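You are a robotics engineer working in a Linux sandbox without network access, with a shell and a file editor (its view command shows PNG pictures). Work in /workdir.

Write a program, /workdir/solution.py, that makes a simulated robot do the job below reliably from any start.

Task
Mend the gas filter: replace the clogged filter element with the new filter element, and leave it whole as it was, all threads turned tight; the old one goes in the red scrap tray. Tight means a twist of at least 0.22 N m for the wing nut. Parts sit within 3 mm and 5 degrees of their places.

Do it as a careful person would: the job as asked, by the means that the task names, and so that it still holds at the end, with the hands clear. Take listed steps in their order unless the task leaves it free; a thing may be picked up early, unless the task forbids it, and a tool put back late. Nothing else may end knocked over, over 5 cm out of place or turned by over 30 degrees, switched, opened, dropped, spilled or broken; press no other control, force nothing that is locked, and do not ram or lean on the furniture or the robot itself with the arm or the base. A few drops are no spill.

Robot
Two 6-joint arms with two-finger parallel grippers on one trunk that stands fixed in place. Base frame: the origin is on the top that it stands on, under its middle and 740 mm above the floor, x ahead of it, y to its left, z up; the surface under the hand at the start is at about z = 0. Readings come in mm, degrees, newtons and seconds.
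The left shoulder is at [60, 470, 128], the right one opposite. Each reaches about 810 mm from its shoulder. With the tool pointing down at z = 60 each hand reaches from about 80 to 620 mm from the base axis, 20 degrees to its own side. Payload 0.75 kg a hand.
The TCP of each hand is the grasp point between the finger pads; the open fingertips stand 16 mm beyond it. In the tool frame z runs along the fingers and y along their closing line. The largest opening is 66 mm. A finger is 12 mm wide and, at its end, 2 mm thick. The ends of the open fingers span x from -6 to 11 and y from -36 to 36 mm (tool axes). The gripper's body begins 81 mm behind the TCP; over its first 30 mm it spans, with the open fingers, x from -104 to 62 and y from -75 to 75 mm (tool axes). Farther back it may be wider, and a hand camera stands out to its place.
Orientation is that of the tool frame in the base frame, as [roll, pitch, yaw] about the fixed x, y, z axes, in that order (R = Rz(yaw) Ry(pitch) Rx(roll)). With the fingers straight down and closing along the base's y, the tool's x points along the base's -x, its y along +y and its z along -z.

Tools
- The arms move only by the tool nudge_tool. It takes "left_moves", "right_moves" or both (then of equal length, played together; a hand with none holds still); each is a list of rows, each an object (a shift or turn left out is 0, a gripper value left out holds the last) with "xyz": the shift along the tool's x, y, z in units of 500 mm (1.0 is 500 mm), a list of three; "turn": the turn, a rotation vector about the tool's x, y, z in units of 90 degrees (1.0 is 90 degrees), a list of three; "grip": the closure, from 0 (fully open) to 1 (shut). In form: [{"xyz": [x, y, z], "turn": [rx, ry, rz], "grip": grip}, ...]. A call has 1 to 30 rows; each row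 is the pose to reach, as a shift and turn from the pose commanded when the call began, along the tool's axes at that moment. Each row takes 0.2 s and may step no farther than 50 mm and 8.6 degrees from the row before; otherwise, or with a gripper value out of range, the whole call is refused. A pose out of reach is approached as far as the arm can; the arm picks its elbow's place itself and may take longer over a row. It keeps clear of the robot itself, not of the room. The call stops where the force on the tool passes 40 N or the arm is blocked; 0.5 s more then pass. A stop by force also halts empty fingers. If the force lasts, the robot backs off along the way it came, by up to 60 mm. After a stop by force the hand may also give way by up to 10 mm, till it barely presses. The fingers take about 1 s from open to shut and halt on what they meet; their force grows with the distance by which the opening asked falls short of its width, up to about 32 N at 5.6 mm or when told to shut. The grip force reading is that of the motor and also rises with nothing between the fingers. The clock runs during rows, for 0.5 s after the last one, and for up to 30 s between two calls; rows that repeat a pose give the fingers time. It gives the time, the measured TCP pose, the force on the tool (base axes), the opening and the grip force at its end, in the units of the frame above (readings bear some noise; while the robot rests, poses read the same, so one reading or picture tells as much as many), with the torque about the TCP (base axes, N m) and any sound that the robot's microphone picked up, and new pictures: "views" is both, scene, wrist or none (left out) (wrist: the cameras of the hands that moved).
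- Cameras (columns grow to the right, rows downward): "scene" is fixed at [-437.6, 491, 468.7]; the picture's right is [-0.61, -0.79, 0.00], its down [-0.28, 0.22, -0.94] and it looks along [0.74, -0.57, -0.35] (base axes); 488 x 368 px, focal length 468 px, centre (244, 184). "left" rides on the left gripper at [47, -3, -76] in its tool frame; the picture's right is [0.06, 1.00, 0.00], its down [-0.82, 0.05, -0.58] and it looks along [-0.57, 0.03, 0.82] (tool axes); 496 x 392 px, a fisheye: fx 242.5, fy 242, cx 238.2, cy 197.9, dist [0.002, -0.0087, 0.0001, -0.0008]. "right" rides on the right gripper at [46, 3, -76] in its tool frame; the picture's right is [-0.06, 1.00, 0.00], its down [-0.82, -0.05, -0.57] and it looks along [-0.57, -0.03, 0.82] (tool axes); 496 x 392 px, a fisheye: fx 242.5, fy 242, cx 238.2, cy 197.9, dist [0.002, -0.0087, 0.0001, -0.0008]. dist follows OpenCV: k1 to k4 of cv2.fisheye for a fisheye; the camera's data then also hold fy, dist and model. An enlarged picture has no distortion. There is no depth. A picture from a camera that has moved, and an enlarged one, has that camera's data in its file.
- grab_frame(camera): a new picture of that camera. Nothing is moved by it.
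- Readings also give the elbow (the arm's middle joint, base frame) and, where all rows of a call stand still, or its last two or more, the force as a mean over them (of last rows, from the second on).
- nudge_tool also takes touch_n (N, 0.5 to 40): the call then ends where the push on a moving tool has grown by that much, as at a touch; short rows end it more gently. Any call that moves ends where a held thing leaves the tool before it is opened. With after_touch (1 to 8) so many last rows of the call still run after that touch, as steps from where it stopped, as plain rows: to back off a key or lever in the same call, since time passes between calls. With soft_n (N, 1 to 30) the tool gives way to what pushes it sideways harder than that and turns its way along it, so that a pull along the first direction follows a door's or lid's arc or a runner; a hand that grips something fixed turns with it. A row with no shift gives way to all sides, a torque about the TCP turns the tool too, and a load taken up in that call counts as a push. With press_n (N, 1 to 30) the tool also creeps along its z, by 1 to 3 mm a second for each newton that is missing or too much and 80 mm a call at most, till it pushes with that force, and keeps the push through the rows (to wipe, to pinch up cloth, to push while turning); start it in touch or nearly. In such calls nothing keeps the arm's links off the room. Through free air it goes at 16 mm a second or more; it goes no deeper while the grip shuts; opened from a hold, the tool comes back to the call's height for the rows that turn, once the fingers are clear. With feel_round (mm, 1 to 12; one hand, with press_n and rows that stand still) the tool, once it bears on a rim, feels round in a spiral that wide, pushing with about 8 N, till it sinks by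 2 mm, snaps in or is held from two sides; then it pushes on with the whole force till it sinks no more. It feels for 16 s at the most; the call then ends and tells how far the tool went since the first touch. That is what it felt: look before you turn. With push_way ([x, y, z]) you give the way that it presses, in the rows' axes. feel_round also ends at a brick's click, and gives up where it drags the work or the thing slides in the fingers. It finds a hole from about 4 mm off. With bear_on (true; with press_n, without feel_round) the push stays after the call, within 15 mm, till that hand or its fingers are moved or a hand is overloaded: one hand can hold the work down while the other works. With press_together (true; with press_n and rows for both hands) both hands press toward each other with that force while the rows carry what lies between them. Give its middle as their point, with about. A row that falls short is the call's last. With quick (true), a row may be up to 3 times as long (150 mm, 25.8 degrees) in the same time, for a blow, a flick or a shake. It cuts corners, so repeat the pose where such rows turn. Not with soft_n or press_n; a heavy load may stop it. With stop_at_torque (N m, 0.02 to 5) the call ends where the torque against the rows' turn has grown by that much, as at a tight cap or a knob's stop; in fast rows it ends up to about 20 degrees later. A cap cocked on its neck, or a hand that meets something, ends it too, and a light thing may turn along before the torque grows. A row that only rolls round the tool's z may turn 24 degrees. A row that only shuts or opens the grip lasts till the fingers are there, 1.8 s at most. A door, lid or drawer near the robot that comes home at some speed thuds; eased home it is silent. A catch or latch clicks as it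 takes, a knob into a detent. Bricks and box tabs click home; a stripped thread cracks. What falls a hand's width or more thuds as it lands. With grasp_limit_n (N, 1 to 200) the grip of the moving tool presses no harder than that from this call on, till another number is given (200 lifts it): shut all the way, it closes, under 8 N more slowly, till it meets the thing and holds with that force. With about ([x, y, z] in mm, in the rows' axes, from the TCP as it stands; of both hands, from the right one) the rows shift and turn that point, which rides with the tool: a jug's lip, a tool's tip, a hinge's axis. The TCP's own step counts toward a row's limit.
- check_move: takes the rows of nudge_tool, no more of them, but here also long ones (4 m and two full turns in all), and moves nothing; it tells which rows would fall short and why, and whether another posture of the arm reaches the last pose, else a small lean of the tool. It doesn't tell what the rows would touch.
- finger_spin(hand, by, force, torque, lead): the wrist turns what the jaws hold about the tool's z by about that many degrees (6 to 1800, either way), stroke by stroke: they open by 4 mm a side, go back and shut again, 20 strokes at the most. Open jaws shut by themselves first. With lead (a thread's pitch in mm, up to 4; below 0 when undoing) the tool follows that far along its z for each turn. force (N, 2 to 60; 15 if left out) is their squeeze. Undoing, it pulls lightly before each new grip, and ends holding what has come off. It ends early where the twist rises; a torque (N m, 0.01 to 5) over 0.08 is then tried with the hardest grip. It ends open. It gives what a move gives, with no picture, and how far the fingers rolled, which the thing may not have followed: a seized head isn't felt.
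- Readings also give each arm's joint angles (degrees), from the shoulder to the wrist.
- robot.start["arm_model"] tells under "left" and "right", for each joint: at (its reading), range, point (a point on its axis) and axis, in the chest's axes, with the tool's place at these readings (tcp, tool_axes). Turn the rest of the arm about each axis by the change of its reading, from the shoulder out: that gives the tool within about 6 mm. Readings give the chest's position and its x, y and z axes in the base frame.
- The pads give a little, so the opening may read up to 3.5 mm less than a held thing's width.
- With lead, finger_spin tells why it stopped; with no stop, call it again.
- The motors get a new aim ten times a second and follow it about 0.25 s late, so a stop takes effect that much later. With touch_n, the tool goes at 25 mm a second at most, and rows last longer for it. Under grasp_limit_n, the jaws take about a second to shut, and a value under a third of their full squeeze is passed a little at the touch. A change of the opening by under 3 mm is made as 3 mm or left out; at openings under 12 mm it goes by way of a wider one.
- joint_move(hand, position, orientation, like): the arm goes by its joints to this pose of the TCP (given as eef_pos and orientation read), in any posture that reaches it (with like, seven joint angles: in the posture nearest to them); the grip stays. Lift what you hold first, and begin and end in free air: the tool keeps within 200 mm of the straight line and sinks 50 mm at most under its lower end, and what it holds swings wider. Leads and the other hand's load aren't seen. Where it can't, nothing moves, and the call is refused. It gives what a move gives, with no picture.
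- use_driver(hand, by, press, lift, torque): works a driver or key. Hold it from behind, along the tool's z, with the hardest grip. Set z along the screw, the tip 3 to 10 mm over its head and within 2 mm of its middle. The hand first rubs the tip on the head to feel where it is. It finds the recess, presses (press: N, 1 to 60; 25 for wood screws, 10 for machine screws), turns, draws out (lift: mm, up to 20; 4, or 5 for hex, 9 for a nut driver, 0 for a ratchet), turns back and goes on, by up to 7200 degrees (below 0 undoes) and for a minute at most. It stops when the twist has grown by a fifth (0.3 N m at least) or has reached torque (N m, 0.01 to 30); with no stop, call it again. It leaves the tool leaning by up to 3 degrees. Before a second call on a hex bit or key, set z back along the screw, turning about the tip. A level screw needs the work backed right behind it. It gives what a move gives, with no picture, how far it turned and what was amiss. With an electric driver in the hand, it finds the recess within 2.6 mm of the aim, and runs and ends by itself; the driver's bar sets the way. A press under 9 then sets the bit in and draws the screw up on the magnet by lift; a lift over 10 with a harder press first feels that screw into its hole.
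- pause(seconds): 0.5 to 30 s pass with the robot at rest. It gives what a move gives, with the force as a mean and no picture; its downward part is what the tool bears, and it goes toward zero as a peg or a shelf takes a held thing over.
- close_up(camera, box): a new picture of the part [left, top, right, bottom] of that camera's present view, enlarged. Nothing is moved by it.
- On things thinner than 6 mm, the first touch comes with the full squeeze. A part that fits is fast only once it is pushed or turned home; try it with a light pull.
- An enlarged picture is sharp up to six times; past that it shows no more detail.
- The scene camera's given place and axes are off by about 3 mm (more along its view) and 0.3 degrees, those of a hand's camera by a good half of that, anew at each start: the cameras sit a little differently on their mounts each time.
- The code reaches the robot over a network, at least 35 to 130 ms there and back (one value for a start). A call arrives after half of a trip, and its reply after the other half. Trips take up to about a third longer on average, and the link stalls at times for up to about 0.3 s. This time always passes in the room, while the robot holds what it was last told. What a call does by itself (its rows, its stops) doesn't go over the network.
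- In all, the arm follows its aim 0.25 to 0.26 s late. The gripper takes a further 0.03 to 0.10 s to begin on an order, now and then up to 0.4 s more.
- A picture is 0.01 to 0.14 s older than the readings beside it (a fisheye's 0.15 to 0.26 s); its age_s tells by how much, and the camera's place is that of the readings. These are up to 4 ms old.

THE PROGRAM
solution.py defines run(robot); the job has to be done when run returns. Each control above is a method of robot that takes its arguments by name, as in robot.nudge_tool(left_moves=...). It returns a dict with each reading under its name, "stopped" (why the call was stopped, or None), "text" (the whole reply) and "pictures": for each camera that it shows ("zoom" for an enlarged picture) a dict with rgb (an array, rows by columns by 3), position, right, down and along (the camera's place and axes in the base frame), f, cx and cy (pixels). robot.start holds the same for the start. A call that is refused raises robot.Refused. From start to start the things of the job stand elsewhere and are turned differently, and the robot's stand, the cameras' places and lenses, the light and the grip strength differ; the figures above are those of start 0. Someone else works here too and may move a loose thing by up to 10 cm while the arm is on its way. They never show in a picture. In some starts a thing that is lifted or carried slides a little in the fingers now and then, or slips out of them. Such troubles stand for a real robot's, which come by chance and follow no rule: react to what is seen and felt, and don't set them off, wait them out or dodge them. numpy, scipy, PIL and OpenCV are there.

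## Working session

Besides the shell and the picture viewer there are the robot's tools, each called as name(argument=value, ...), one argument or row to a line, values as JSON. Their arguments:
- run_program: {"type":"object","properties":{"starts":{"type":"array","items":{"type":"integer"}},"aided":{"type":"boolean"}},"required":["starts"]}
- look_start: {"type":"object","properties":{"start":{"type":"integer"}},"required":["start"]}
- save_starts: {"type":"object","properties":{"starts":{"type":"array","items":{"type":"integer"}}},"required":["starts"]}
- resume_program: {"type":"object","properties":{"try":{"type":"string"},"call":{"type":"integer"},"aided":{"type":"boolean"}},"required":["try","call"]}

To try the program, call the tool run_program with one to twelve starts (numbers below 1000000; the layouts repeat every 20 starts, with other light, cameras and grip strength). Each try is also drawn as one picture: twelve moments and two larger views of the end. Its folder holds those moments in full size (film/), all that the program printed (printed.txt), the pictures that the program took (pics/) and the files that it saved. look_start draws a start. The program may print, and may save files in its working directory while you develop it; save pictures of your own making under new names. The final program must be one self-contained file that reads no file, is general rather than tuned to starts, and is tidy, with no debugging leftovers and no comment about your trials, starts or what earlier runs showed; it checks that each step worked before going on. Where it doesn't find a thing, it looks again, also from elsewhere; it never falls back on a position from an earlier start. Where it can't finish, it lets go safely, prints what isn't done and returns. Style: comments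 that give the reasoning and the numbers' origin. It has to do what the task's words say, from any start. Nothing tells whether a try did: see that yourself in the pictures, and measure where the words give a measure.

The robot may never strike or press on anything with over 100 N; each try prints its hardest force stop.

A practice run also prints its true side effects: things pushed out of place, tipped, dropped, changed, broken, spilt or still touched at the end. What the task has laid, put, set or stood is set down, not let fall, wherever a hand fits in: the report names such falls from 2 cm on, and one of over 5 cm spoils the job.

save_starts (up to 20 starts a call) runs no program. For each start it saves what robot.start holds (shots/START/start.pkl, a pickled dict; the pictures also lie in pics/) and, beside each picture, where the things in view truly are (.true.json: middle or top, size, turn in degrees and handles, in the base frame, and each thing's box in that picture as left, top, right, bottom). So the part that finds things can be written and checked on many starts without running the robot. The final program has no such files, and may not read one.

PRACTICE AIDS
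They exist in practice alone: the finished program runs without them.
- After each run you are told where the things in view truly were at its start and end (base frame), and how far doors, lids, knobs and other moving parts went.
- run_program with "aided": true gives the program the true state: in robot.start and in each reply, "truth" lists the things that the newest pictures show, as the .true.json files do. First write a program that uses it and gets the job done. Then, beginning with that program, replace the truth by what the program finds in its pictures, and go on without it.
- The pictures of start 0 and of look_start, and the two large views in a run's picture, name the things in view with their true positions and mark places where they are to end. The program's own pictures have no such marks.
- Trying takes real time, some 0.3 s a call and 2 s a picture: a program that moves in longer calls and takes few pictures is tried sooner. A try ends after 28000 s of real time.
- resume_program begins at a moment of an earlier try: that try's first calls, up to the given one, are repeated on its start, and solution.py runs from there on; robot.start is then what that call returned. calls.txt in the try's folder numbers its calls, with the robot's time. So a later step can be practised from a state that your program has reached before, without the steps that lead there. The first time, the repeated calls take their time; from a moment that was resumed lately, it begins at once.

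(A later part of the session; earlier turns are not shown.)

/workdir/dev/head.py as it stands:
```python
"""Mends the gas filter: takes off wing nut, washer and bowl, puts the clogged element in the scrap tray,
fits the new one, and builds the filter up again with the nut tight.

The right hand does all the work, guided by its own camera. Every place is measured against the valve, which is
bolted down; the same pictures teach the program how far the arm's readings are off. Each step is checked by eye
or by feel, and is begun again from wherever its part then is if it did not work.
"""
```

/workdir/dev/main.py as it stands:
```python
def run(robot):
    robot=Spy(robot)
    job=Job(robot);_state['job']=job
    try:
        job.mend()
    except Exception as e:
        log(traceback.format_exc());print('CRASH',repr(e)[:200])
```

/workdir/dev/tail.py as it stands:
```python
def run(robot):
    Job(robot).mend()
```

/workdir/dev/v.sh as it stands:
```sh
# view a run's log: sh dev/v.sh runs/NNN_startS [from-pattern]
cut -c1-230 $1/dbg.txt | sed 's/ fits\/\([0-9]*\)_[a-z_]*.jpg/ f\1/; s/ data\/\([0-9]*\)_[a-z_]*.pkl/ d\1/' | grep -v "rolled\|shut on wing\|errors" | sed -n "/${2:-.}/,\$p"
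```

run_program(
  starts=[1,2,3,4,5,6,7,8,9,10,11,12],
  aided=true,
)

```text
start 1: the program ran to its end; ended at 134 s after 108 calls; force stops 0; side effects: none; picture: runs/027_start1/film.png
truly, at the start (base frame, mm): new filter element middle [173.0, -227.0, 16.0], turned -140.0 degrees; filter bowl middle [170.0, -60.0, 77.0], turned -90.0 degrees; red fibre washer middle [170.0, -60.0, 101.0], turned -90.0 degrees; wing nut middle [170.0, -60.0, 112.0], turned -90.0 degrees; scrap top [102.0, 165.0, 4.0], turned -111.0 degrees; leaflet middle [421.0, -52.0, 133.0], turned -88.0 degrees; washer stand middle [230.0, -300.0, 13.0], turned -90.0 degrees; red scrap tray middle [102.0, 165.0, 15.0], turned -111.0 degrees
truly, at the end (base frame, mm): new filter element middle [173.0, -227.0, 16.0], turned -140.0 degrees; filter bowl middle [170.0, -60.0, 77.0], turned -90.0 degrees; red fibre washer middle [170.0, -60.0, 102.0], turned -90.0 degrees; wing nut middle [170.0, -60.0, 115.0], turned -98.0 degrees; scrap top [102.0, 165.0, 4.0], turned -111.0 degrees; washer stand middle [230.0, -300.0, 13.0], turned -90.0 degrees; leaflet middle [421.0, -52.0, 133.0], turned -88.0 degrees; red scrap tray middle [102.0, 165.0, 15.0], turned -111.0 degrees; pipe tee middle [561.0, 500.0, 24.0], turned -65.0 degrees
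Stopped: row 1 steps farther than a row can; nothing moved. Not done: take the wing nut off; take the washer off; take the bowl off; put the clogged element in the scrap tray; put the new element in; put the bowl back; put the washer back; screw the wing nut on tight.

start 2: the program ran to its end; ended at 855 s after 760 calls; force stops 0; side effects: none; picture: runs/027_start2/film.png
truly, at the start (base frame, mm): new filter element middle [169.0, -346.0, 16.0], turned 70.0 degrees; filter bowl middle [220.0, -160.0, 77.0], turned -90.0 degrees; red fibre washer middle [220.0, -160.0, 101.0], turned -90.0 degrees; wing nut middle [220.0, -160.0, 112.0], turned -90.0 degrees; scrap top [194.0, 79.0, 4.0], turned -115.0 degrees; washer stand middle [280.0, -400.0, 13.0], turned -90.0 degrees; pipe tee middle [611.0, 400.0, 24.0], turned -65.0 degrees; length of timber middle [610.0, -620.0, 19.0], turned -94.0 degrees; leaflet middle [511.0, -67.0, 133.0], turned -71.0 degrees
truly, at the end (base frame, mm): filter bowl middle [220.0, -161.0, 77.0], turned -12.0 degrees; red fibre washer middle [220.0, -161.0, 101.0], turned -93.0 degrees; wing nut middle [220.0, -160.0, 112.0], turned -16.0 degrees; clogged filter element middle [199.0, 89.0, 20.0], turned -89.0 degrees; scrap top [194.0, 79.0, 4.0], turned -115.0 degrees; washer stand middle [280.0, -402.0, 13.0], turned -90.0 degrees; pipe tee middle [611.0, 400.0, 24.0], turned -65.0 degrees; leaflet middle [511.0, -67.0, 133.0], turned -71.0 degrees; red scrap tray middle [194.0, 79.0, 15.0], turned -115.0 degrees
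The wing nut is tight, with a twist of about 0.37 N m.
The filter is mended.

start 3: the program ran to its end; ended at 860 s after 758 calls; force stops 0; side effects: none; picture: runs/027_start3/film.png
truly, at the start (base frame, mm): new filter element middle [308.0, -163.0, 16.0], turned -82.0 degrees; filter bowl middle [270.0, -60.0, 77.0], turned -90.0 degrees; red fibre washer middle [270.0, -60.0, 101.0], turned -90.0 degrees; wing nut middle [270.0, -60.0, 112.0], turned -90.0 degrees; scrap top [316.0, 162.0, 4.0], turned -79.0 degrees; red scrap tray middle [316.0, 162.0, 15.0], turned -79.0 degrees; washer stand middle [330.0, -300.0, 13.0], turned -90.0 degrees; leaflet middle [538.0, 60.0, 133.0], turned -79.0 degrees
truly, at the end (base frame, mm): new filter element middle [270.0, -60.0, 70.0], turned -41.0 degrees; filter bowl middle [270.0, -60.0, 77.0], turned -89.0 degrees; red fibre washer middle [270.0, -60.0, 101.0], turned -97.0 degrees; wing nut middle [270.0, -60.0, 112.0], turned -14.0 degrees; clogged filter element middle [318.0, 163.0, 20.0], turned -36.0 degrees; scrap top [316.0, 161.0, 4.0], turned -79.0 degrees; washer stand middle [329.0, -300.0, 13.0], turned -90.0 degrees; leaflet middle [538.0, 60.0, 133.0], turned -79.0 degrees; red scrap tray middle [316.0, 161.0, 15.0], turned -79.0 degrees
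The wing nut is tight, with a twist of about 0.36 N m.
The filter is mended.

start 4: the program ran to its end; ended at 912 s after 746 calls; force stops 0; side effects: none; picture: runs/027_start4/film.png
truly, at the start (base frame, mm): new filter element middle [158.0, -249.0, 16.0], turned 173.0 degrees; filter bowl middle [170.0, -110.0, 77.0], turned -90.0 degrees; red fibre washer middle [170.0, -110.0, 101.0], turned -90.0 degrees; wing nut middle [170.0, -110.0, 112.0], turned -90.0 degrees; washer stand middle [230.0, -350.0, 13.0], turned -90.0 degrees; pipe tee middle [561.0, 450.0, 24.0], turned -65.0 degrees; length of timber middle [560.0, -570.0, 19.0], turned -94.0 degrees; leaflet middle [361.0, 20.0, 133.0], turned -95.0 degrees
truly, at the end (base frame, mm): filter bowl middle [170.0, -109.0, 77.0], turned -90.0 degrees; red fibre washer middle [170.0, -111.0, 101.0], turned -91.0 degrees; wing nut middle [170.0, -110.0, 112.0], turned -7.0 degrees; clogged filter element middle [108.0, 180.0, 20.0], turned -145.0 degrees; scrap top [108.0, 181.0, 4.0], turned -55.0 degrees; pipe tee middle [561.0, 450.0, 24.0], turned -65.0 degrees; washer stand middle [230.0, -349.0, 13.0], turned -90.0 degrees; leaflet middle [361.0, 20.0, 133.0], turned -95.0 degrees; red scrap tray middle [108.0, 181.0, 15.0], turned -55.0 degrees
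The wing nut is tight, with a twist of about 0.38 N m.
The filter is mended.

start 5: the program ran to its end; ended at 986 s after 945 calls; force stops 0; side effects: none; picture: runs/027_start5/film.png
truly, at the start (base frame, mm): new filter element middle [89.0, -261.0, 16.0], turned 122.0 degrees; filter bowl middle [220.0, -60.0, 77.0], turned -90.0 degrees; red fibre washer middle [220.0, -60.0, 101.0], turned -90.0 degrees; wing nut middle [220.0, -60.0, 112.0], turned -90.0 degrees; scrap top [121.0, 240.0, 4.0], turned -107.0 degrees; leaflet middle [470.0, 65.0, 133.0], turned -96.0 degrees; washer stand middle [280.0, -300.0, 13.0], turned -90.0 degrees; red scrap tray middle [121.0, 240.0, 15.0], turned -107.0 degrees
truly, at the end (base frame, mm): filter bowl middle [220.0, -60.0, 77.0], turned -93.0 degrees; red fibre washer middle [297.0, -315.0, 14.0], turned -162.0 degrees; wing nut middle [103.0, -162.0, 10.0], turned 133.0 degrees; clogged filter element middle [117.0, 242.0, 20.0], turned -155.0 degrees; scrap top [119.0, 236.0, 4.0], turned -106.0 degrees; washer stand middle [280.0, -301.0, 13.0], turned -90.0 degrees; leaflet middle [470.0, 65.0, 133.0], turned -96.0 degrees; red scrap tray middle [119.0, 236.0, 15.0], turned -106.0 degrees; pipe tee middle [611.0, 500.0, 24.0], turned -65.0 degrees
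Stopped: the washer could not be picked up. Not done: put the washer back; screw the wing nut on tight.

start 6: the program ran to its end; ended at 751 s after 644 calls; force stops 0; side effects: none; picture: runs/027_start6/film.png
truly, at the start (base frame, mm): new filter element middle [92.0, -67.0, 16.0], turned 54.0 degrees; filter bowl middle [220.0, -110.0, 77.0], turned -90.0 degrees; red fibre washer middle [220.0, -110.0, 101.0], turned -90.0 degrees; wing nut middle [220.0, -110.0, 112.0], turned -90.0 degrees; scrap top [125.0, 181.0, 4.0], turned -94.0 degrees; leaflet middle [483.0, -11.0, 133.0], turned -82.0 degrees; washer stand middle [280.0, -350.0, 13.0], turned -90.0 degrees; red scrap tray middle [125.0, 181.0, 15.0], turned -94.0 degrees
truly, at the end (base frame, mm): new filter element middle [220.0, -110.0, 70.0], turned 132.0 degrees; filter bowl middle [220.0, -109.0, 77.0], turned -90.0 degrees; red fibre washer middle [220.0, -110.0, 101.0], turned -83.0 degrees; wing nut middle [220.0, -110.0, 112.0], turned 29.0 degrees; clogged filter element middle [123.0, 182.0, 20.0], turned -173.0 degrees; scrap top [125.0, 181.0, 4.0], turned -94.0 degrees; washer stand middle [280.0, -350.0, 13.0], turned -90.0 degrees; leaflet middle [483.0, -11.0, 133.0], turned -82.0 degrees; red scrap tray middle [125.0, 181.0, 15.0], turned -94.0 degrees; pipe tee middle [611.0, 450.0, 24.0], turned -65.0 degrees
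The wing nut is tight, with a twist of about 0.38 N m.
The filter is mended.

start 7: the program ran to its end; ended at 690 s after 607 calls; force stops 0; side effects: none; picture: runs/027_start7/film.png
truly, at the start (base frame, mm): new filter element middle [180.0, -336.0, 16.0], turned 58.0 degrees; filter bowl middle [170.0, -160.0, 77.0], turned -90.0 degrees; red fibre washer middle [170.0, -160.0, 101.0], turned -90.0 degrees; wing nut middle [170.0, -160.0, 112.0], turned -90.0 degrees; scrap top [170.0, 98.0, 4.0], turned -94.0 degrees; washer stand middle [230.0, -400.0, 13.0], turned -90.0 degrees; pipe tee middle [561.0, 400.0, 24.0], turned -65.0 degrees; length of timber middle [560.0, -620.0, 19.0], turned -94.0 degrees
truly, at the end (base frame, mm): filter bowl middle [171.0, -160.0, 77.0], turned -22.0 degrees; red fibre washer middle [235.0, -398.0, 22.0], turned -127.0 degrees; wing nut middle [257.0, -292.0, 10.0], turned -22.0 degrees; clogged filter element middle [171.0, 110.0, 20.0], turned -89.0 degrees; scrap top [170.0, 98.0, 4.0], turned -94.0 degrees; washer stand middle [230.0, -399.0, 13.0], turned -90.0 degrees; leaflet middle [417.0, -75.0, 133.0], turned -83.0 degrees; pipe tee middle [561.0, 400.0, 24.0], turned -65.0 degrees; red scrap tray middle [170.0, 98.0, 15.0], turned -94.0 degrees
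Stopped: not found: washer. Not done: put the washer back; screw the wing nut on tight.

start 8: the program ran to its end; ended at 383 s after 347 calls; force stops 0; side effects: fv old was dropped, not set down; picture: runs/027_start8/film.png
truly, at the start (base frame, mm): new filter element middle [323.0, -218.0, 16.0], turned -21.0 degrees; filter bowl middle [270.0, -60.0, 77.0], turned -90.0 degrees; red fibre washer middle [270.0, -60.0, 101.0], turned -90.0 degrees; wing nut middle [270.0, -60.0, 112.0], turned -90.0 degrees; scrap top [155.0, 174.0, 4.0], turned -106.0 degrees; red scrap tray middle [155.0, 174.0, 15.0], turned -106.0 degrees; washer stand middle [330.0, -300.0, 13.0], turned -90.0 degrees; leaflet middle [570.0, -78.0, 133.0], turned -77.0 degrees
truly, at the end (base frame, mm): new filter element middle [323.0, -218.0, 16.0], turned -21.0 degrees; filter bowl middle [178.0, -191.0, 23.0], turned -90.0 degrees; red fibre washer middle [330.0, -300.0, 23.0], turned -88.0 degrees; wing nut middle [124.0, -115.0, 10.0], turned 112.0 degrees; clogged filter element middle [157.0, 180.0, 20.0], turned -172.0 degrees; scrap top [155.0, 174.0, 4.0], turned -106.0 degrees; red scrap tray middle [155.0, 174.0, 15.0], turned -106.0 degrees; leaflet middle [570.0, -78.0, 133.0], turned -77.0 degrees
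Stopped: the hand did not get where it was sent. Not done: put the clogged element in the scrap tray; put the new element in; put the bowl back; put the washer back; screw the wing nut on tight.
The hand could not be cleared away: the hand did not get where it was sent.

start 9: the program ran to its end; ended at 758 s after 653 calls; force stops 0; side effects: none; picture: runs/027_start9/film.png
truly, at the start (base frame, mm): new filter element middle [41.0, -159.0, 16.0], turned -29.0 degrees; filter bowl middle [220.0, -110.0, 77.0], turned -90.0 degrees; red fibre washer middle [220.0, -110.0, 101.0], turned -90.0 degrees; wing nut middle [220.0, -110.0, 112.0], turned -90.0 degrees; scrap top [197.0, 136.0, 4.0], turned -56.0 degrees; washer stand middle [280.0, -350.0, 13.0], turned -90.0 degrees; leaflet middle [500.0, -103.0, 133.0], turned -107.0 degrees; pipe tee middle [611.0, 450.0, 24.0], turned -65.0 degrees
truly, at the end (base frame, mm): new filter element middle [-55.0, -147.0, 16.0], turned -38.0 degrees; filter bowl middle [211.0, -266.0, 23.0], turned -93.0 degrees; red fibre washer middle [280.0, -349.0, 23.0], turned -138.0 degrees; wing nut middle [103.0, -214.0, 10.0], turned 134.0 degrees; clogged filter element middle [193.0, 135.0, 20.0], turned -59.0 degrees; scrap top [197.0, 136.0, 4.0], turned -56.0 degrees; washer stand middle [280.0, -349.0, 13.0], turned -90.0 degrees; leaflet middle [500.0, -103.0, 133.0], turned -107.0 degrees; red scrap tray middle [197.0, 136.0, 15.0], turned -56.0 degrees; pipe tee middle [611.0, 450.0, 24.0], turned -65.0 degrees
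Stopped: the new element could not be picked up. Not done: put the new element in; put the bowl back; put the washer back; screw the wing nut on tight.

start 10: the program ran to its end; ended at 463 s after 381 calls; force stops 0; side effects: fv old was dropped, not set down; picture: runs/027_start10/film.png
truly, at the start (base frame, mm): new filter element middle [186.0, -286.0, 16.0], turned -115.0 degrees; filter bowl middle [270.0, -160.0, 77.0], turned -90.0 degrees; red fibre washer middle [270.0, -160.0, 101.0], turned -90.0 degrees; wing nut middle [270.0, -160.0, 112.0], turned -90.0 degrees; scrap top [157.0, 88.0, 4.0], turned -117.0 degrees; washer stand middle [330.0, -400.0, 13.0], turned -90.0 degrees
truly, at the end (base frame, mm): new filter element middle [186.0, -286.0, 16.0], turned -115.0 degrees; filter bowl middle [105.0, -240.0, 23.0], turned -92.0 degrees; red fibre washer middle [331.0, -399.0, 23.0], turned -93.0 degrees; wing nut middle [114.0, -149.0, 10.0], turned 153.0 degrees; clogged filter element middle [148.0, -154.0, 17.0], turned 2.0 degrees; scrap top [157.0, 88.0, 4.0], turned -117.0 degrees; washer stand middle [330.0, -400.0, 13.0], turned -90.0 degrees; leaflet middle [493.0, -44.0, 133.0], turned -100.0 degrees; red scrap tray middle [157.0, 88.0, 15.0], turned -117.0 degrees
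Stopped: the clogged element could not be picked up. Not done: put the clogged element in the scrap tray; put the new element in; put the bowl back; put the washer back; screw the wing nut on tight.

start 11: the program ran to its end; ended at 944 s after 739 calls; force stops 0; side effects: none; picture: runs/027_start11/film.png
truly, at the start (base frame, mm): new filter element middle [72.0, -127.0, 16.0], turned 34.0 degrees; filter bowl middle [270.0, -60.0, 77.0], turned -90.0 degrees; red fibre washer middle [270.0, -60.0, 101.0], turned -90.0 degrees; wing nut middle [270.0, -60.0, 112.0], turned -90.0 degrees; scrap top [175.0, 186.0, 4.0], turned -91.0 degrees; red scrap tray middle [175.0, 186.0, 15.0], turned -91.0 degrees; leaflet middle [530.0, -71.0, 133.0], turned -84.0 degrees; washer stand middle [330.0, -300.0, 13.0], turned -90.0 degrees
truly, at the end (base frame, mm): new filter element middle [270.0, -61.0, 70.0], turned -92.0 degrees; filter bowl middle [270.0, -59.0, 77.0], turned -87.0 degrees; red fibre washer middle [270.0, -60.0, 101.0], turned -90.0 degrees; wing nut middle [270.0, -60.0, 112.0], turned -15.0 degrees; clogged filter element middle [175.0, 176.0, 20.0], turned 74.0 degrees; scrap top [175.0, 186.0, 4.0], turned -91.0 degrees; washer stand middle [329.0, -300.0, 13.0], turned -90.0 degrees; leaflet middle [530.0, -71.0, 133.0], turned -84.0 degrees; red scrap tray middle [175.0, 186.0, 15.0], turned -91.0 degrees
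The wing nut is tight, with a twist of about 0.36 N m.
The filter is mended.

start 12: the program ran to its end; ended at 805 s after 648 calls; force stops 0; side effects: none; picture: runs/027_start12/film.png
truly, at the start (base frame, mm): new filter element middle [264.0, -180.0, 16.0], turned 39.0 degrees; filter bowl middle [170.0, -160.0, 77.0], turned -90.0 degrees; red fibre washer middle [170.0, -160.0, 101.0], turned -90.0 degrees; wing nut middle [170.0, -160.0, 112.0], turned -90.0 degrees; scrap top [126.0, 131.0, 4.0], turned -76.0 degrees; leaflet middle [446.0, -144.0, 133.0], turned -103.0 degrees; washer stand middle [230.0, -400.0, 13.0], turned -90.0 degrees; pipe tee middle [561.0, 400.0, 24.0], turned -65.0 degrees
truly, at the end (base frame, mm): new filter element middle [170.0, -160.0, 70.0], turned -75.0 degrees; filter bowl middle [170.0, -160.0, 77.0], turned -91.0 degrees; red fibre washer middle [170.0, -160.0, 101.0], turned -89.0 degrees; wing nut middle [170.0, -160.0, 112.0], turned -5.0 degrees; clogged filter element middle [128.0, 135.0, 20.0], turned -41.0 degrees; scrap top [126.0, 131.0, 4.0], turned -76.0 degrees; washer stand middle [229.0, -399.0, 13.0], turned -90.0 degrees; leaflet middle [446.0, -144.0, 133.0], turned -103.0 degrees; pipe tee middle [561.0, 400.0, 24.0], turned -65.0 degrees; red scrap tray middle [126.0, 131.0, 15.0], turned -76.0 degrees
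The wing nut is tight, with a twist of about 0.37 N m.
The filter is mended.
```

```bash
cd /workdir; grep -B4 -A22 "Traceback" runs/027_start1/dbg.txt | grep -v "~~\|\^^" | cut -c1-220 | head -30; echo; sh dev/v.sh runs/027_start8 "DROP" | grep -v "^\[[0-9]*\]     \[\|check_move\|truth\|travel higher" | cut -c1-210 | head -30
```

```text
[89]   rolled pos [173.84 -53.12 121.95] rot [  0.37  -0.66 104.13] F [-1.5 -0.7 -0.4] T [ 0.24  0.05 -0.05] w 13.1 33.1 q6 -28.64 t 111.3 
[94]   shut on wing nut pos [174.92 -58.31 120.48] rot [ -0.19   0.05 -76.06] F [0.6 4.  2.7] T [-0.21  0.03  0.03] w 13.1 33.3 q6 151.16 t 117.7 
[95]   rolled pos [173.69 -53.81 120.86] rot [  0.22  -0.23 102.83] F [-0.6 -4.2  0.2] T [ 0.2   0.07 -0.07] w 13.1 33.0 q6 -27.36 t 119.9 
[101]   shut on wing nut pos [175.68 -61.15 120.77] rot [ -0.28  -0.21 -77.46] F [0.9 2.7 0.5] T [-0.03  0.09  0.01] w 13.1 32.7 q6 152.49 t 127.2 
[101] Traceback (most recent call last):
  File "solution.py", line 1581, in mend
    self.see_through(*todo[0][1:])
  File "solution.py", line 1659, in see_through
    return Job.see_through(self,thing,step)
  File "solution.py", line 1544, in see_through
    return step()
  File "solution.py", line 1568, in <lambda>
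    todo = [('take the wing nut off', nut, lambda: self.take_off(nut)),
  File "solution.py", line 1480, in take_off
    self.unscrew()
  File "solution.py", line 1350, in unscrew
    self.turn_nut(-stroke)
  File "solution.py", line 1322, in turn_nut
    stopped = hand.roll(angle, about=[*nut.grip[0][:2], 0], **options)
  File "solution.py", line 626, in roll
    return self.nudge([{'turn': [0, 0, angle * k / n / 90]} for k in range(1, n + 1)], **options)['stopped']

[262] DROP clogged element 200 foot [196.07 134.63 139.26] rel [-78.85 193.21 139.26] 
[262] MISHAP test drop 
[265]   recover pos [194.82 126.97 169.54] rot [13.98 -3.84 -0.1 ] F [-0.2 -3.1  2. ] T [0.13 0.07 0.05] w 0.0 23.7 q6 78.11 t 322.1 
[270]       miss 2 [ -0.28 -10.54  -7.4 ] [2.5 9.  5.7] [ 74.26  61.74   0.76  -0.41 116.05 -45.96] 
[271]       miss 3 [ -0.28 -10.55  -7.3 ] [2.9 8.4 5.8] [ 74.26  61.78   0.68  -0.41 116.08 -45.96] 
[272]       miss 4 [ -0.28 -10.55  -7.3 ] [2.2 7.1 6.1] [ 74.26  61.78   0.68  -0.41 116.08 -45.96] 
[273]       miss 5 [ -0.28 -10.55  -7.2 ] [1.7 7.4 5.3] [ 74.26  61.83   0.6   -0.41 116.11 -45.96] 
[274]       miss 6 [ -0.37 -10.53  -7.19] [2.4 7.6 4.9] [ 74.27  61.58   1.13  -0.49 115.91 -45.98] 
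[275]       miss 7 [ -0.37 -10.53  -7.09] [2.3 6.3 4.9] [ 74.27  61.63   1.05  -0.49 115.94 -45.98] 
[276]   >> nudge_tool stopped in row 1 (right hand): the arm was blocked; the commanded pose is now the measured one ['stopped in row 1 (right hand): the arm was blocked; the commanded pose is now the measured 
[276] MISHAP the hand met something on its way 
[279]   >> nudge_tool None ['right hand out of reach, approached as far as the arm can: row 1 (row 1: joint 3 at its end (1 is at the shoulder); short by 3.0 mm and 2.0 degrees)'] 
[281]   >> nudge_tool None ['right hand out of reach, approached as far as the arm can: row 1 (row 1: joint 3 at its end (1 is at the shoulder); short by 13.0 mm and 2.0 degrees)'] 
[282]   >> nudge_tool None ['right hand out of reach, approached as far as the arm can: row 1 (row 1: joint 3 at its end (1 is at the shoulder); short by 13.0 mm and 2.0 degrees)'] 
[282]       miss 2 [ -0.95 -11.8   -3.67] [-1.7 -9.7 -5.2] [ 74.25  61.44   2.17  -0.49 115.15 -46.  ] 
[283]   >> nudge_tool None ['right hand out of reach, approached as far as the arm can: row 1 (row 1: joint 3 at its end (1 is at the shoulder); short by 13.0 mm and 2.0 degrees)'] 
[283]       miss 3 [ -1.15 -12.2   -4.98] [1.3 7.7 3.8] [ 74.24  61.34   2.1   -0.48 115.03 -46.  ] 
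[284]   >> nudge_tool None ['right hand out of reach, approached as far as the arm can: row 1 (row 1: joint 3 at its end (1 is at the shoulder); short by 14.0 mm and 2.0 degrees)'] 
[284]       miss 4 [ -1.14 -12.19  -5.18] [2.4 7.9 2.5] [ 74.24  61.23   2.28  -0.48 114.96 -46.  ] 
[285]   >> nudge_tool None ['right hand out of reach, approached as far as the arm can: row 1 (row 1: joint 3 at its end (1 is at the shoulder); short by 14.0 mm and 2.0 degrees)'] 
[285]       miss 5 [ -1.14 -12.19  -5.38] [2.1 6.8 2.5] [ 74.24  61.12   2.46  -0.48 114.88 -46.  ] 
[286]   >> nudge_tool None ['right hand out of reach, approached as far as the arm can: row 1 (row 1: joint 3 at its end (1 is at the shoulder); short by 15.0 mm and 2.0 degrees)'] 
[286]       miss 6 [ -1.26 -12.22  -5.49] [2.1 6.7 3.2] [ 74.23  61.57   1.52  -0.48 115.24 -46.01] 
[287]   >> nudge_tool None ['right hand out of reach, approached as far as the arm can: row 1 (row 1: joint 3 at its end (1 is at the shoulder); short by 14.0 mm and 2.0 degrees)'] 
[287]       miss 7 [ -1.17 -11.94  -5.6 ] [1.6 5.4 1.9] [ 74.23  61.82   0.97  -0.48 115.54 -46.01] 
[288]   >> nudge_tool None ['right hand out of reach, approached as far as the arm can: row 1 (row 1: joint 3 at its end (1 is at the shoulder); short by 14.0 mm and 2.0 degrees)'] 
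[288]       miss 8 [ -1.17 -11.94  -5.7 ] [1.  5.9 1.9] [ 74.23  61.77   1.05  -0.48 115.51 -46.01] 
[289]   >> nudge_tool None ['right hand out of reach, approached as far as the arm can: row 1 (row 1: joint 3 at its end (1 is at the shoulder); short by 14.0 mm and 2.0 degrees)'] 
[289]       miss 9 [ -1.17 -11.93  -5.9 ] [1.2 5.  1.2] [ 74.23  61.68   1.21  -0.48 115.45 -46.01] 
[290]   >> nudge_tool None ['right hand out of reach, approached as far as the arm can: row 1 (row 1: joint 3 at its end (1 is at the shoulder); short by 14.0 mm and 2.0 degrees)'] 
```

```bash
cd /workdir && f(){ echo "--- $1"; sh dev/v.sh runs/027_start$1 "$2" | grep -v "^\[[0-9]*\]     \[\|check_move\|travel higher\|spot\|scrap\|leaflet\|pipe" | cut -c1-170 | head -$3; }; f 9 "put the new" 24; f 10 DROP 22
```

```text
--- 9
[409] ===== put the new element in 
[417] measure new element [  35.19 -162.38   -2.78    4.08] [ 1.18 -2.34  0.33] [9 4 9] [0.06 0.05 0.05] [0.23 0.1  0.85 5.93] f100 d101
[419] measure new element [  37.82 -164.91   -3.99    2.45] [ 2.93  0.15 -3.99] [136  85 142] [1.   1.   0.87] [0.04 0.02 0.16 1.19] f102 d103
[420] best_pose -0.0 lean 0.0 score 35.0 35.0 
[424] measure new element [  37.82 -164.91   -3.99    2.45] [0. 0. 0.] [0 0 0] [0. 0. 0.] [ 3.   3.   1.2 20. ] f104 d105
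[430] measure new element [  37.82 -164.91   -3.99    2.45] [0. 0. 0.] [0 0 0] [0. 0. 0.] [ 6.   6.   1.2 20. ] f106 d107
[435] survey 0  d108
[439] survey 1  d109
[441] measure new element [ 285.33 -330.57    0.02   10.79] [ 0.93 -0.34  0.02] [ 0  0 11] [0.   0.   0.08] [ 0.8   0.8   1.19 12.32] f110 d111
[444] survey 2  d112
[446] measure new element [ 283.87 -332.64    0.05    5.4 ] [2.99 1.11 0.05] [0 0 9] [0.   0.   0.06] [0.59 1.06 1.19 9.64] f113 d114
[450] survey 3  d115
[452] measure new element [ -62.56 -153.21   -3.4     4.34] [-2.56  1.3  -3.4 ] [ 96  60 143] [1.   1.   0.98] [0.24 0.03 0.31 1.66] f116 d117
[458] measure new element [ -62.78 -153.77   -3.64    1.85] [-0.22 -0.56 -0.24] [ 5 14  3] [0.04 0.16 0.02] [0.2  0.08 0.82 7.29] f118 d119
[460] measure new element [ -57.2  -159.87   -5.07    6.48] [ 2.8   1.68 -5.07] [136  85 126] [1.   1.   0.76] [0.05 0.02 0.16 1.24] f120 d121
[465] survey 0  d122
[467] measure new element [ 276.26 -324.61    0.03   -4.13] [-1.11 -1.41  0.03] [0 0 7] [0.   0.   0.05] [ 0.49  1.08  1.18 10.85] f123 d124
[470] survey 1  d125
[472] measure new element [ 284.82 -330.86    0.02    4.22] [ 0.42 -0.63  0.02] [0 0 9] [0.   0.   0.07] [ 0.98  0.78  1.19 11.21] f126 d127
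[475] survey 2  d128
[477] measure new element [ 275.42 -333.99    0.02    4.86] [ 1.57 -0.25  0.02] [0 0 2] [0.   0.   0.01] [ 0.49  0.89  1.2  19.29] f129 d130
[481] survey 3  d131
[483] measure new element [ -62.69 -153.22   -2.89    1.37] [-2.69 -2.22 -2.89] [ 96  60 142] [1.   1.   0.97] [0.25 0.03 0.32 1.61] f132 d133
[484] best_pose -0.0 lean 0.0 score 35.0 35.0 
--- 10
[264] DROP clogged element 40 foot [ 251.38 -107.    135.33] rel [-21.13  48.91 135.33] 
[264] MISHAP test drop 
[266]       truth wing nut [114.0, -149.0, 10.0] yaw 153.0 tilt 0 [0.0, 19.0] 
[266]       truth clogged filter element [148.0, -154.0, 17.0] yaw 2.0 tilt 90 [-3.0, 37.0] 
[267]   recover pos [ 255.12 -106.49  166.01] rot [-0.47 -0.15  2.89] F [-2.8 -6.4 -1.6] T [ 0.2  -0.18  0.03] w 0.0 19.4 q6 59.53 t 328.1 
[273]   tray (151.20327758789062, 88.060546875) (145.7479248046875, 120.44999694824219) 
[273] in tray 0.01  d045
[279] measure clogged element [ 250.37 -106.36   -0.01    2.82] [-1.    0.54 -0.01] [2] [0.01] [ 0.55  0.78  1.2  19.8 ] f046 d047
[281] measure clogged element [ 199.82 -272.35    0.12   -2.34] [-0.24 -1.87  0.12] [6] [0.05] [ 0.38  1.25  1.17 12.95] f048 d049
[283] measure clogged element [317.35 -14.5    0.13   0.68] [ 1.32 -0.56  0.13] [12] [0.07] [0.47 0.41 1.11 7.6 ] f050 d051
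[285] measure clogged element [438.74 246.32   0.     2.81] [-0.28  0.2   0.  ] [1] [0.01] [ 3.49  4.89  1.2  20.  ] f052 d053
[287] measure clogged element [ 197.96 -282.54    0.93   88.06] [-2.04 -0.25 -0.07] [32] [0.43] [0.27 1.08 1.07 1.41] f054 d055
[289] measure clogged element [316.68 -12.08   1.09  75.36] [-2.18  2.78  0.09] [45] [0.25] [0.46 0.43 1.16 0.2 ] f056 d057
[291] measure clogged element [ 409.29 -373.09    0.94   94.87] [-6.14 -1.66 -0.06] [33] [0.24] [1.25 1.48 1.18 0.47] f058 d059
[295] survey 0  d060
[297] measure clogged element [ 151.43 -154.9    -0.07   11.06] [ 0.57 -0.38 -0.07] [21] [0.15] [0.15 0.34 0.93 6.54] f061 d062
[299] measure clogged element [ 192.87 -274.2     0.11    4.83] [-0.16 -3.72  0.11] [13] [0.1] [ 0.32  0.9   1.18 14.48] f063 d064
[301] measure clogged element [296.78  94.66   0.24   9.53] [5.35 3.17 0.24] [7] [0.05] [0.48 0.43 1.14 8.33] f065 d066
[303] measure clogged element [ 152.31 -154.98   -1.27   95.19] [-3.12  4.73 -2.27] [150] [1.] [0.04 0.14 0.4  0.18] f067 d068
[308] measure clogged element [ 152.94 -155.44   -1.99   94.94] [ 0.62 -0.46 -0.72] [135] [0.72] [0.05 0.03 0.24 0.12] f069 d070
[309] best_pose 94.94 lean 35.0 score -137.42 -137.42 
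[314] measure clogged element [ 155.11 -156.61   -0.55   90.3 ] [ 2.17 -1.17  1.44] [95] [0.46] [0.06 0.16 0.12 0.32] f071 d072
```

```bash
cd /workdir && wc -l src/*.py dev/head.py dev/tail.py dev/main.py && cat src/40_hand.py
```

```text
   86 src/10_geometry.py
  206 src/20_vision.py
   92 src/30_shapes.py
  247 src/40_hand.py
   56 src/45_room.py
  369 src/50_job.py
  221 src/60_carry.py
  317 src/70_job.py
    7 dev/head.py
    2 dev/tail.py
    7 dev/main.py
 1610 total
# ---------------------------------------------------------------- one arm

class Trouble(Exception):
    """A step did not work."""


class Blocked(Trouble):
    """The hand did not get where it was sent."""


class Lost(Trouble):
    """A thing is no longer in the fingers, or in the place, where it should be."""


class Chain:
    """The six turning joints of an arm, from robot.start['arm_model']."""
    USED = [0, 1, 3, 4, 5, 6]   # the third of the seven readings is a joint that this arm lacks

    def __init__(self, start, side):
        model, chest = start['arm_model'][side], np.array(start['chest position'])
        self.zero, self.limits = np.array(model['at'])[self.USED], np.array(model['range'])[self.USED]
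        self.points, self.axes = np.array(model['point'])[self.USED] + chest, np.array(model['axis'])[self.USED]
        self.axes /= np.linalg.norm(self.axes, axis=1)[:, None]
        u, _, vt = np.linalg.svd(np.array(model['tool_axes']).T)
        self.tcp, self.tool = np.array(model['tcp']) + chest, u @ vt

    def forward(self, q):
        """The TCP, the tool's axes, and their change per degree of each joint."""
        turn, shift, axes, points = np.eye(3), np.zeros(3), [], []
        for axis, point, joint in zip(self.axes, self.points, rotation(self.axes * (q - self.zero)[:, None])):
            axes.append(turn @ axis)
            points.append(turn @ point + shift)
            turn, shift = turn @ joint, shift + turn @ (point - joint @ point)
        tcp = turn @ self.tcp + shift
        return tcp, turn @ self.tool, np.r_[np.radians(np.cross(axes, tcp - np.array(points))).T, np.array(axes).T]

    def inverse(self, tcp, axes, q):
        """The joints for that pose, from q on; None where it is out of reach."""
        q = np.array(q, float)
        for _ in range(60):
            p, turn, jacobian = self.forward(q)
            miss = np.r_[tcp - p, rotvec(axes @ turn.T)]
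            if np.abs(miss).max() < 1e-3:
                return q
            step = np.linalg.solve(jacobian.T @ jacobian + 1e-4 * np.eye(6), jacobian.T @ miss)
            q += step * min(1, 20 / np.abs(step).max())
        return None


class Hand:
    """Moves one hand to true poses. The readings are off by up to 12 degrees and 15 mm, but mostly by fixed
    offsets of the joints, which are learnt from the hand camera's pictures of the valve (see `learn`)."""

    # What is learnt, and how large it may be: six joint offsets, a shift of the arm, one of the tool,
    # and the sag of shoulder and elbow with the reach.
    ERROR_SIZE = np.array([4, 2, 2, 6, 5, 5, 20, 20, 8, 0.7, 0.7, 0.7, 0.4, 0.4])
    PLAY = np.array([0.05, 0.04, 0.04, 0.06, 0.06, 0.2])   # what is left over, degrees a joint

    def __init__(self, robot, side):
        self.robot, self.side, self.chain = robot, side, Chain(robot.start, side)
        self.errors, self.play, self.sightings = np.zeros(len(self.ERROR_SIZE)), np.zeros(6), []
        # Friction leaves each joint behind its command by up to `band`; `slack` is by how much just now.
        self.band, self.slack = np.array([0.15, 0.6, 0.27, 0.18, 0.13, 0.1]), np.zeros(6)
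        self.note(robot.start)
        first = View(robot.start['pictures'][side])
        self.gain, self.lens = first.gain, first
        self.mount, self.mount_axes = self.read_axes.T @ (first.pos - self.read_pos), self.read_axes.T @ first.axes

    # ---- readings

    def note(self, reply):
        key = self.side + '_'
        self.read_pos = np.array(reply[key + 'eef_pos'], float)
        self.read_axes = Rotation.from_euler('xyz', reply[key + 'orientation'], degrees=True).as_matrix()
        self.force, self.torque = np.array(reply[key + 'wrist_force']), np.array(reply[key + 'ft_torque'])
        self.opening, self.reply = reply[key + 'gripper_width'], reply
        self.q = np.array(reply[key + 'joint angles'])[Chain.USED]
        self._sharpen()
        return reply

    def _sharpen(self):
        """The joints read to 0.1 degree, nearly 1 mm at the hand; the pose reads finer, so take them from it."""
        q = self.chain.inverse(self.read_pos, self.read_axes, self.q)
        if q is not None and np.abs(q - self.q).max() < 2:
            self.q = q
        self.pos, self.axes, _ = self.true_pose(self.q + self.play)

    def true_pose(self, q):
        """The true TCP and axes at these joint readings, and their change with each learnt error."""
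        e, (p, _, _) = self.errors, self.chain.forward(q)
        reach = np.hypot(*(p - self.chain.points[0])[:2]) / 400 - 1
        p, axes, jacobian = self.chain.forward(q + e[:6] + np.r_[0, e[12:] * reach, 0, 0, 0])
        slope = np.c_[jacobian, np.eye(6, 3), np.eye(6, 3) @ axes, jacobian[:, 1:3] * reach]
        return p + e[6:9] + axes @ e[9:12], axes, slope

    def joints_for(self, pos, axes, near=None):
        """The joint readings at which the hand truly has that pose; None where it is out of reach."""
        e, near = self.errors, self.q if near is None else near
        q = self.chain.inverse(pos - e[6:9] - axes @ e[9:12], axes, near + e[:6])
        if q is None:
            return None
        reach = np.hypot(*(self.chain.forward(q - e[:6])[0] - self.chain.points[0])[:2]) / 400 - 1
        return q - e[:6] - np.r_[0, e[12:] * reach, 0, 0, 0] - self.play

    def posture(self, pos, axes):
        """The joint readings for a pose that points about downward, whatever the arm's pose is now."""
        out = pos - 200 * axes[:, 2] - self.chain.points[1]   # the wrist is 200 mm behind the TCP
        if np.linalg.norm(out) > 604:                         # and 606 mm from the shoulder at the most
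            return None
        heading = np.degrees(np.arctan2(out[1], out[0]))
        q = self.joints_for(pos, axes, np.array([heading, 15, 70, 0, 90, wrap(heading - yaw_of(axes))]))
        return None if q is None else np.r_[q[:5], wrap(q[5])]

    def reaches(self, pos, axes):
        """Whether the arm gets there with its joints clear of their limits and the elbow bent by 36 degrees;
        a straighter arm does not settle where it is sent."""
        q, (low, high) = self.posture(pos, axes), self.chain.limits.T
        return q is not None and q[2] > 36 and (q > low + 3).all() and (q < high - 3).all()

    def learn(self, pos, axes, information):
        """Takes in a sighting of the hand's true pose and fits the errors to all sightings so far."""
        self.sightings.append((self.q.copy(), pos, axes, np.linalg.inv(information)))
        for _ in range(4 if len(self.sightings) < 6 else 2):
            normal, pull = np.diag(1 / self.ERROR_SIZE ** 2), -self.errors / self.ERROR_SIZE ** 2
            for q, seen_pos, seen_axes, blur in self.sightings:
                p, turn, slope = self.true_pose(q)
                miss = np.r_[seen_pos - p, rotvec(seen_axes @ turn.T)]
                loose = slope[:, :6] * self.PLAY ** 2
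                weight = np.linalg.inv(blur + loose @ slope[:, :6].T)
                trust = 1 / (1 + miss @ weight @ miss / 30) if len(self.sightings) > 3 else 1
                normal, pull = normal + trust * slope.T @ weight @ slope, pull + trust * slope.T @ weight @ miss
            self.errors = self.errors + np.linalg.solve(normal, pull)
        self.play = loose.T @ weight @ miss   # what the newest sighting still differs by holds for here and now
        self._sharpen()

    # ---- pictures

    def view_from(self, view, pos, axes):
        view = copy.copy(view)
        view.pos, view.axes = pos + axes @ self.mount, axes @ self.mount_axes
        return view

    def here(self, view):
        return self.view_from(view, self.pos, self.axes)

    def look(self, points=None, margin=10):
        """A picture of the hand's camera, placed at its true pose; with points, enlarged to show these."""
        self.rest()   # a picture is up to 0.26 s older than the readings
        if points is None:
            reply = self.robot.grab_frame(camera=self.side)
        else:
            pixels = self.here(self.lens).project(points)
            low = np.clip(pixels.min(0) - margin, 0, self.lens.size - 40)
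            high = np.clip(pixels.max(0) + margin, low + 40, self.lens.size)
            reply = self.robot.close_up(camera=self.side, box=[int(v) for v in (*low, *high)])
        view = View(next(iter(reply['pictures'].values())), self.gain)
        self.gain = view.gain
        return self.here(view)

    def rest(self, seconds=0.5):
        self.note(self.robot.pause(seconds=seconds))

    # ---- moves

    def nudge(self, rows, **options):
        reply = self.note(self.robot.nudge_tool(**{self.side + '_moves': rows}, **options))
        if reply['stopped']:   # the robot then takes the measured pose as its command
            self.slack = np.zeros(6)
            if 'left the tool' in reply['stopped']:
                raise Lost('a part slipped out of the fingers')
        return reply

    def row(self, pos, axes):
        """The row that leads from the pose read now to another pose in the readings' frame."""
        return {'xyz': list(self.read_axes.T @ (pos - self.read_pos) / 500),
                'turn': list(rotvec(self.read_axes.T @ axes) / 90)}

    def step(self, pos, axes, pace=25, **options):
        """One straight move, `pace` mm a row at most. Each joint is told to go farther by its slack."""
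        start = self.q.copy()
        goal = self.joints_for(pos, axes)
        near = self.joints_for(0.9 * pos + 0.1 * self.pos, rotation(0.1 * rotvec(self.axes @ axes.T)) @ axes, goal)
        if goal is None or near is None:
            raise Trouble('a place is out of reach')
        change = goal - start
        way = np.sign(np.where(np.abs(change) > 2, goal - near, change))
        wanted = ramp(np.abs(change), 0.03, 0.12)   # smaller changes drown in the motors' jitter
        command = change + wanted * (way * self.band - self.slack)
        end = self.row(*self.chain.forward(start + command)[:2])
        shift, turn = np.array(end['xyz']), np.array(end['turn'])
        n = int(np.clip(np.ceil(max(np.linalg.norm(shift) * 500 / pace, np.linalg.norm(turn) * 90 / 7)), 1, 30))
        self.play = self.play * (0.8 if np.abs(change).max() < 3 else 0)
        reply = self.nudge([{'xyz': list(shift * k / n), 'turn': list(turn * k / n)} for k in range(1, n + 1)],
                           **options)
        went = self.q - start
        slack = self.slack + command - went
        if reply['stopped']:
            return reply['stopped']
        turned_back = (np.abs(change) > 0.3) & (np.abs(change).max() < 8) & (way * self.slack < -0.5 * self.band)
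        self.band += 0.2 * turned_back * (np.clip((slack - self.slack) * way / 2, 0.05, 1.2) - self.band)
        ran = (went * way > 0.25) | (np.abs(change) > 2)
        self.slack = np.where(ran, way * self.band, np.clip(slack, -self.band, self.band))
        return None

    def go(self, pos, axes, within=3.0, z_within=None, tries=10, pace=25):
        """Through free air to a pose. Each move lands about 1 mm off at random, so it is repeated till it is good."""
        held_back = 0
        for k in range(tries + 1):
            miss, askew = pos - self.pos, np.linalg.norm(rotvec(axes @ self.axes.T))
            far = np.linalg.norm(miss)
            if apart(pos, self.pos) < within and abs(miss[2]) < (z_within or within) and askew < max(0.8, within / 2):
                return
            if k > 1 and far > 6: log('      miss', k, miss, self.force, self.q)
            # Friction alone reads up to 15 N; more than that against the move, twice running, is an obstacle.
            held_back = (held_back + 1) * (k > 0 and far > 4 and self.force @ miss < -18 * far)
            if held_back > 1 or (k < tries and self.step(pos, axes, pace)):
                raise Blocked('the hand met something on its way')
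        if far > within + 6 or askew > 5:
            raise Blocked('the hand did not get where it was sent')

    def may_go(self, pos, axes):
        """Whether the robot's own body leaves room for that pose, and for 5 mm below it."""
        pos, axes, _ = self.chain.forward(self.posture(pos, axes))
        text = self.robot.check_move(**{self.side + '_moves': [self.row(pos - UP * 5, axes)]})['text']
        if 'every' not in text: log('      may_go', text)
        return "robot's body" not in text and 'no clear posture' not in text

    def press(self, newtons, way, rows=6):
        """Lets the hand creep that way till it pushes with that force, for 0.2 s a row."""
        self.nudge([{}] * rows, press_n=newtons, push_way=list(self.axes.T @ way))
        self.slack = np.zeros(6)

    def relax(self):
        """Takes the slack out of the commands. Else the joints creep on, the shoulder by up to 5 mm at the hand."""
        self.nudge([self.row(*self.chain.forward(self.q - self.slack)[:2])])
        self.slack = np.zeros(6)

    def roll(self, angle, pace=22.5, **options):
        """Turns the wrist alone, clockwise seen from above."""
        n = int(np.ceil(abs(angle) / pace))
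        self.play = self.play * 0.8
        return self.nudge([{'turn': [0, 0, angle * k / n / 90]} for k in range(1, n + 1)], **options)['stopped']

    def set_opening(self, width, **options):
        return self.nudge([{'grip': float(np.clip(1 - width / 66, 0, 1))}], **options)
```

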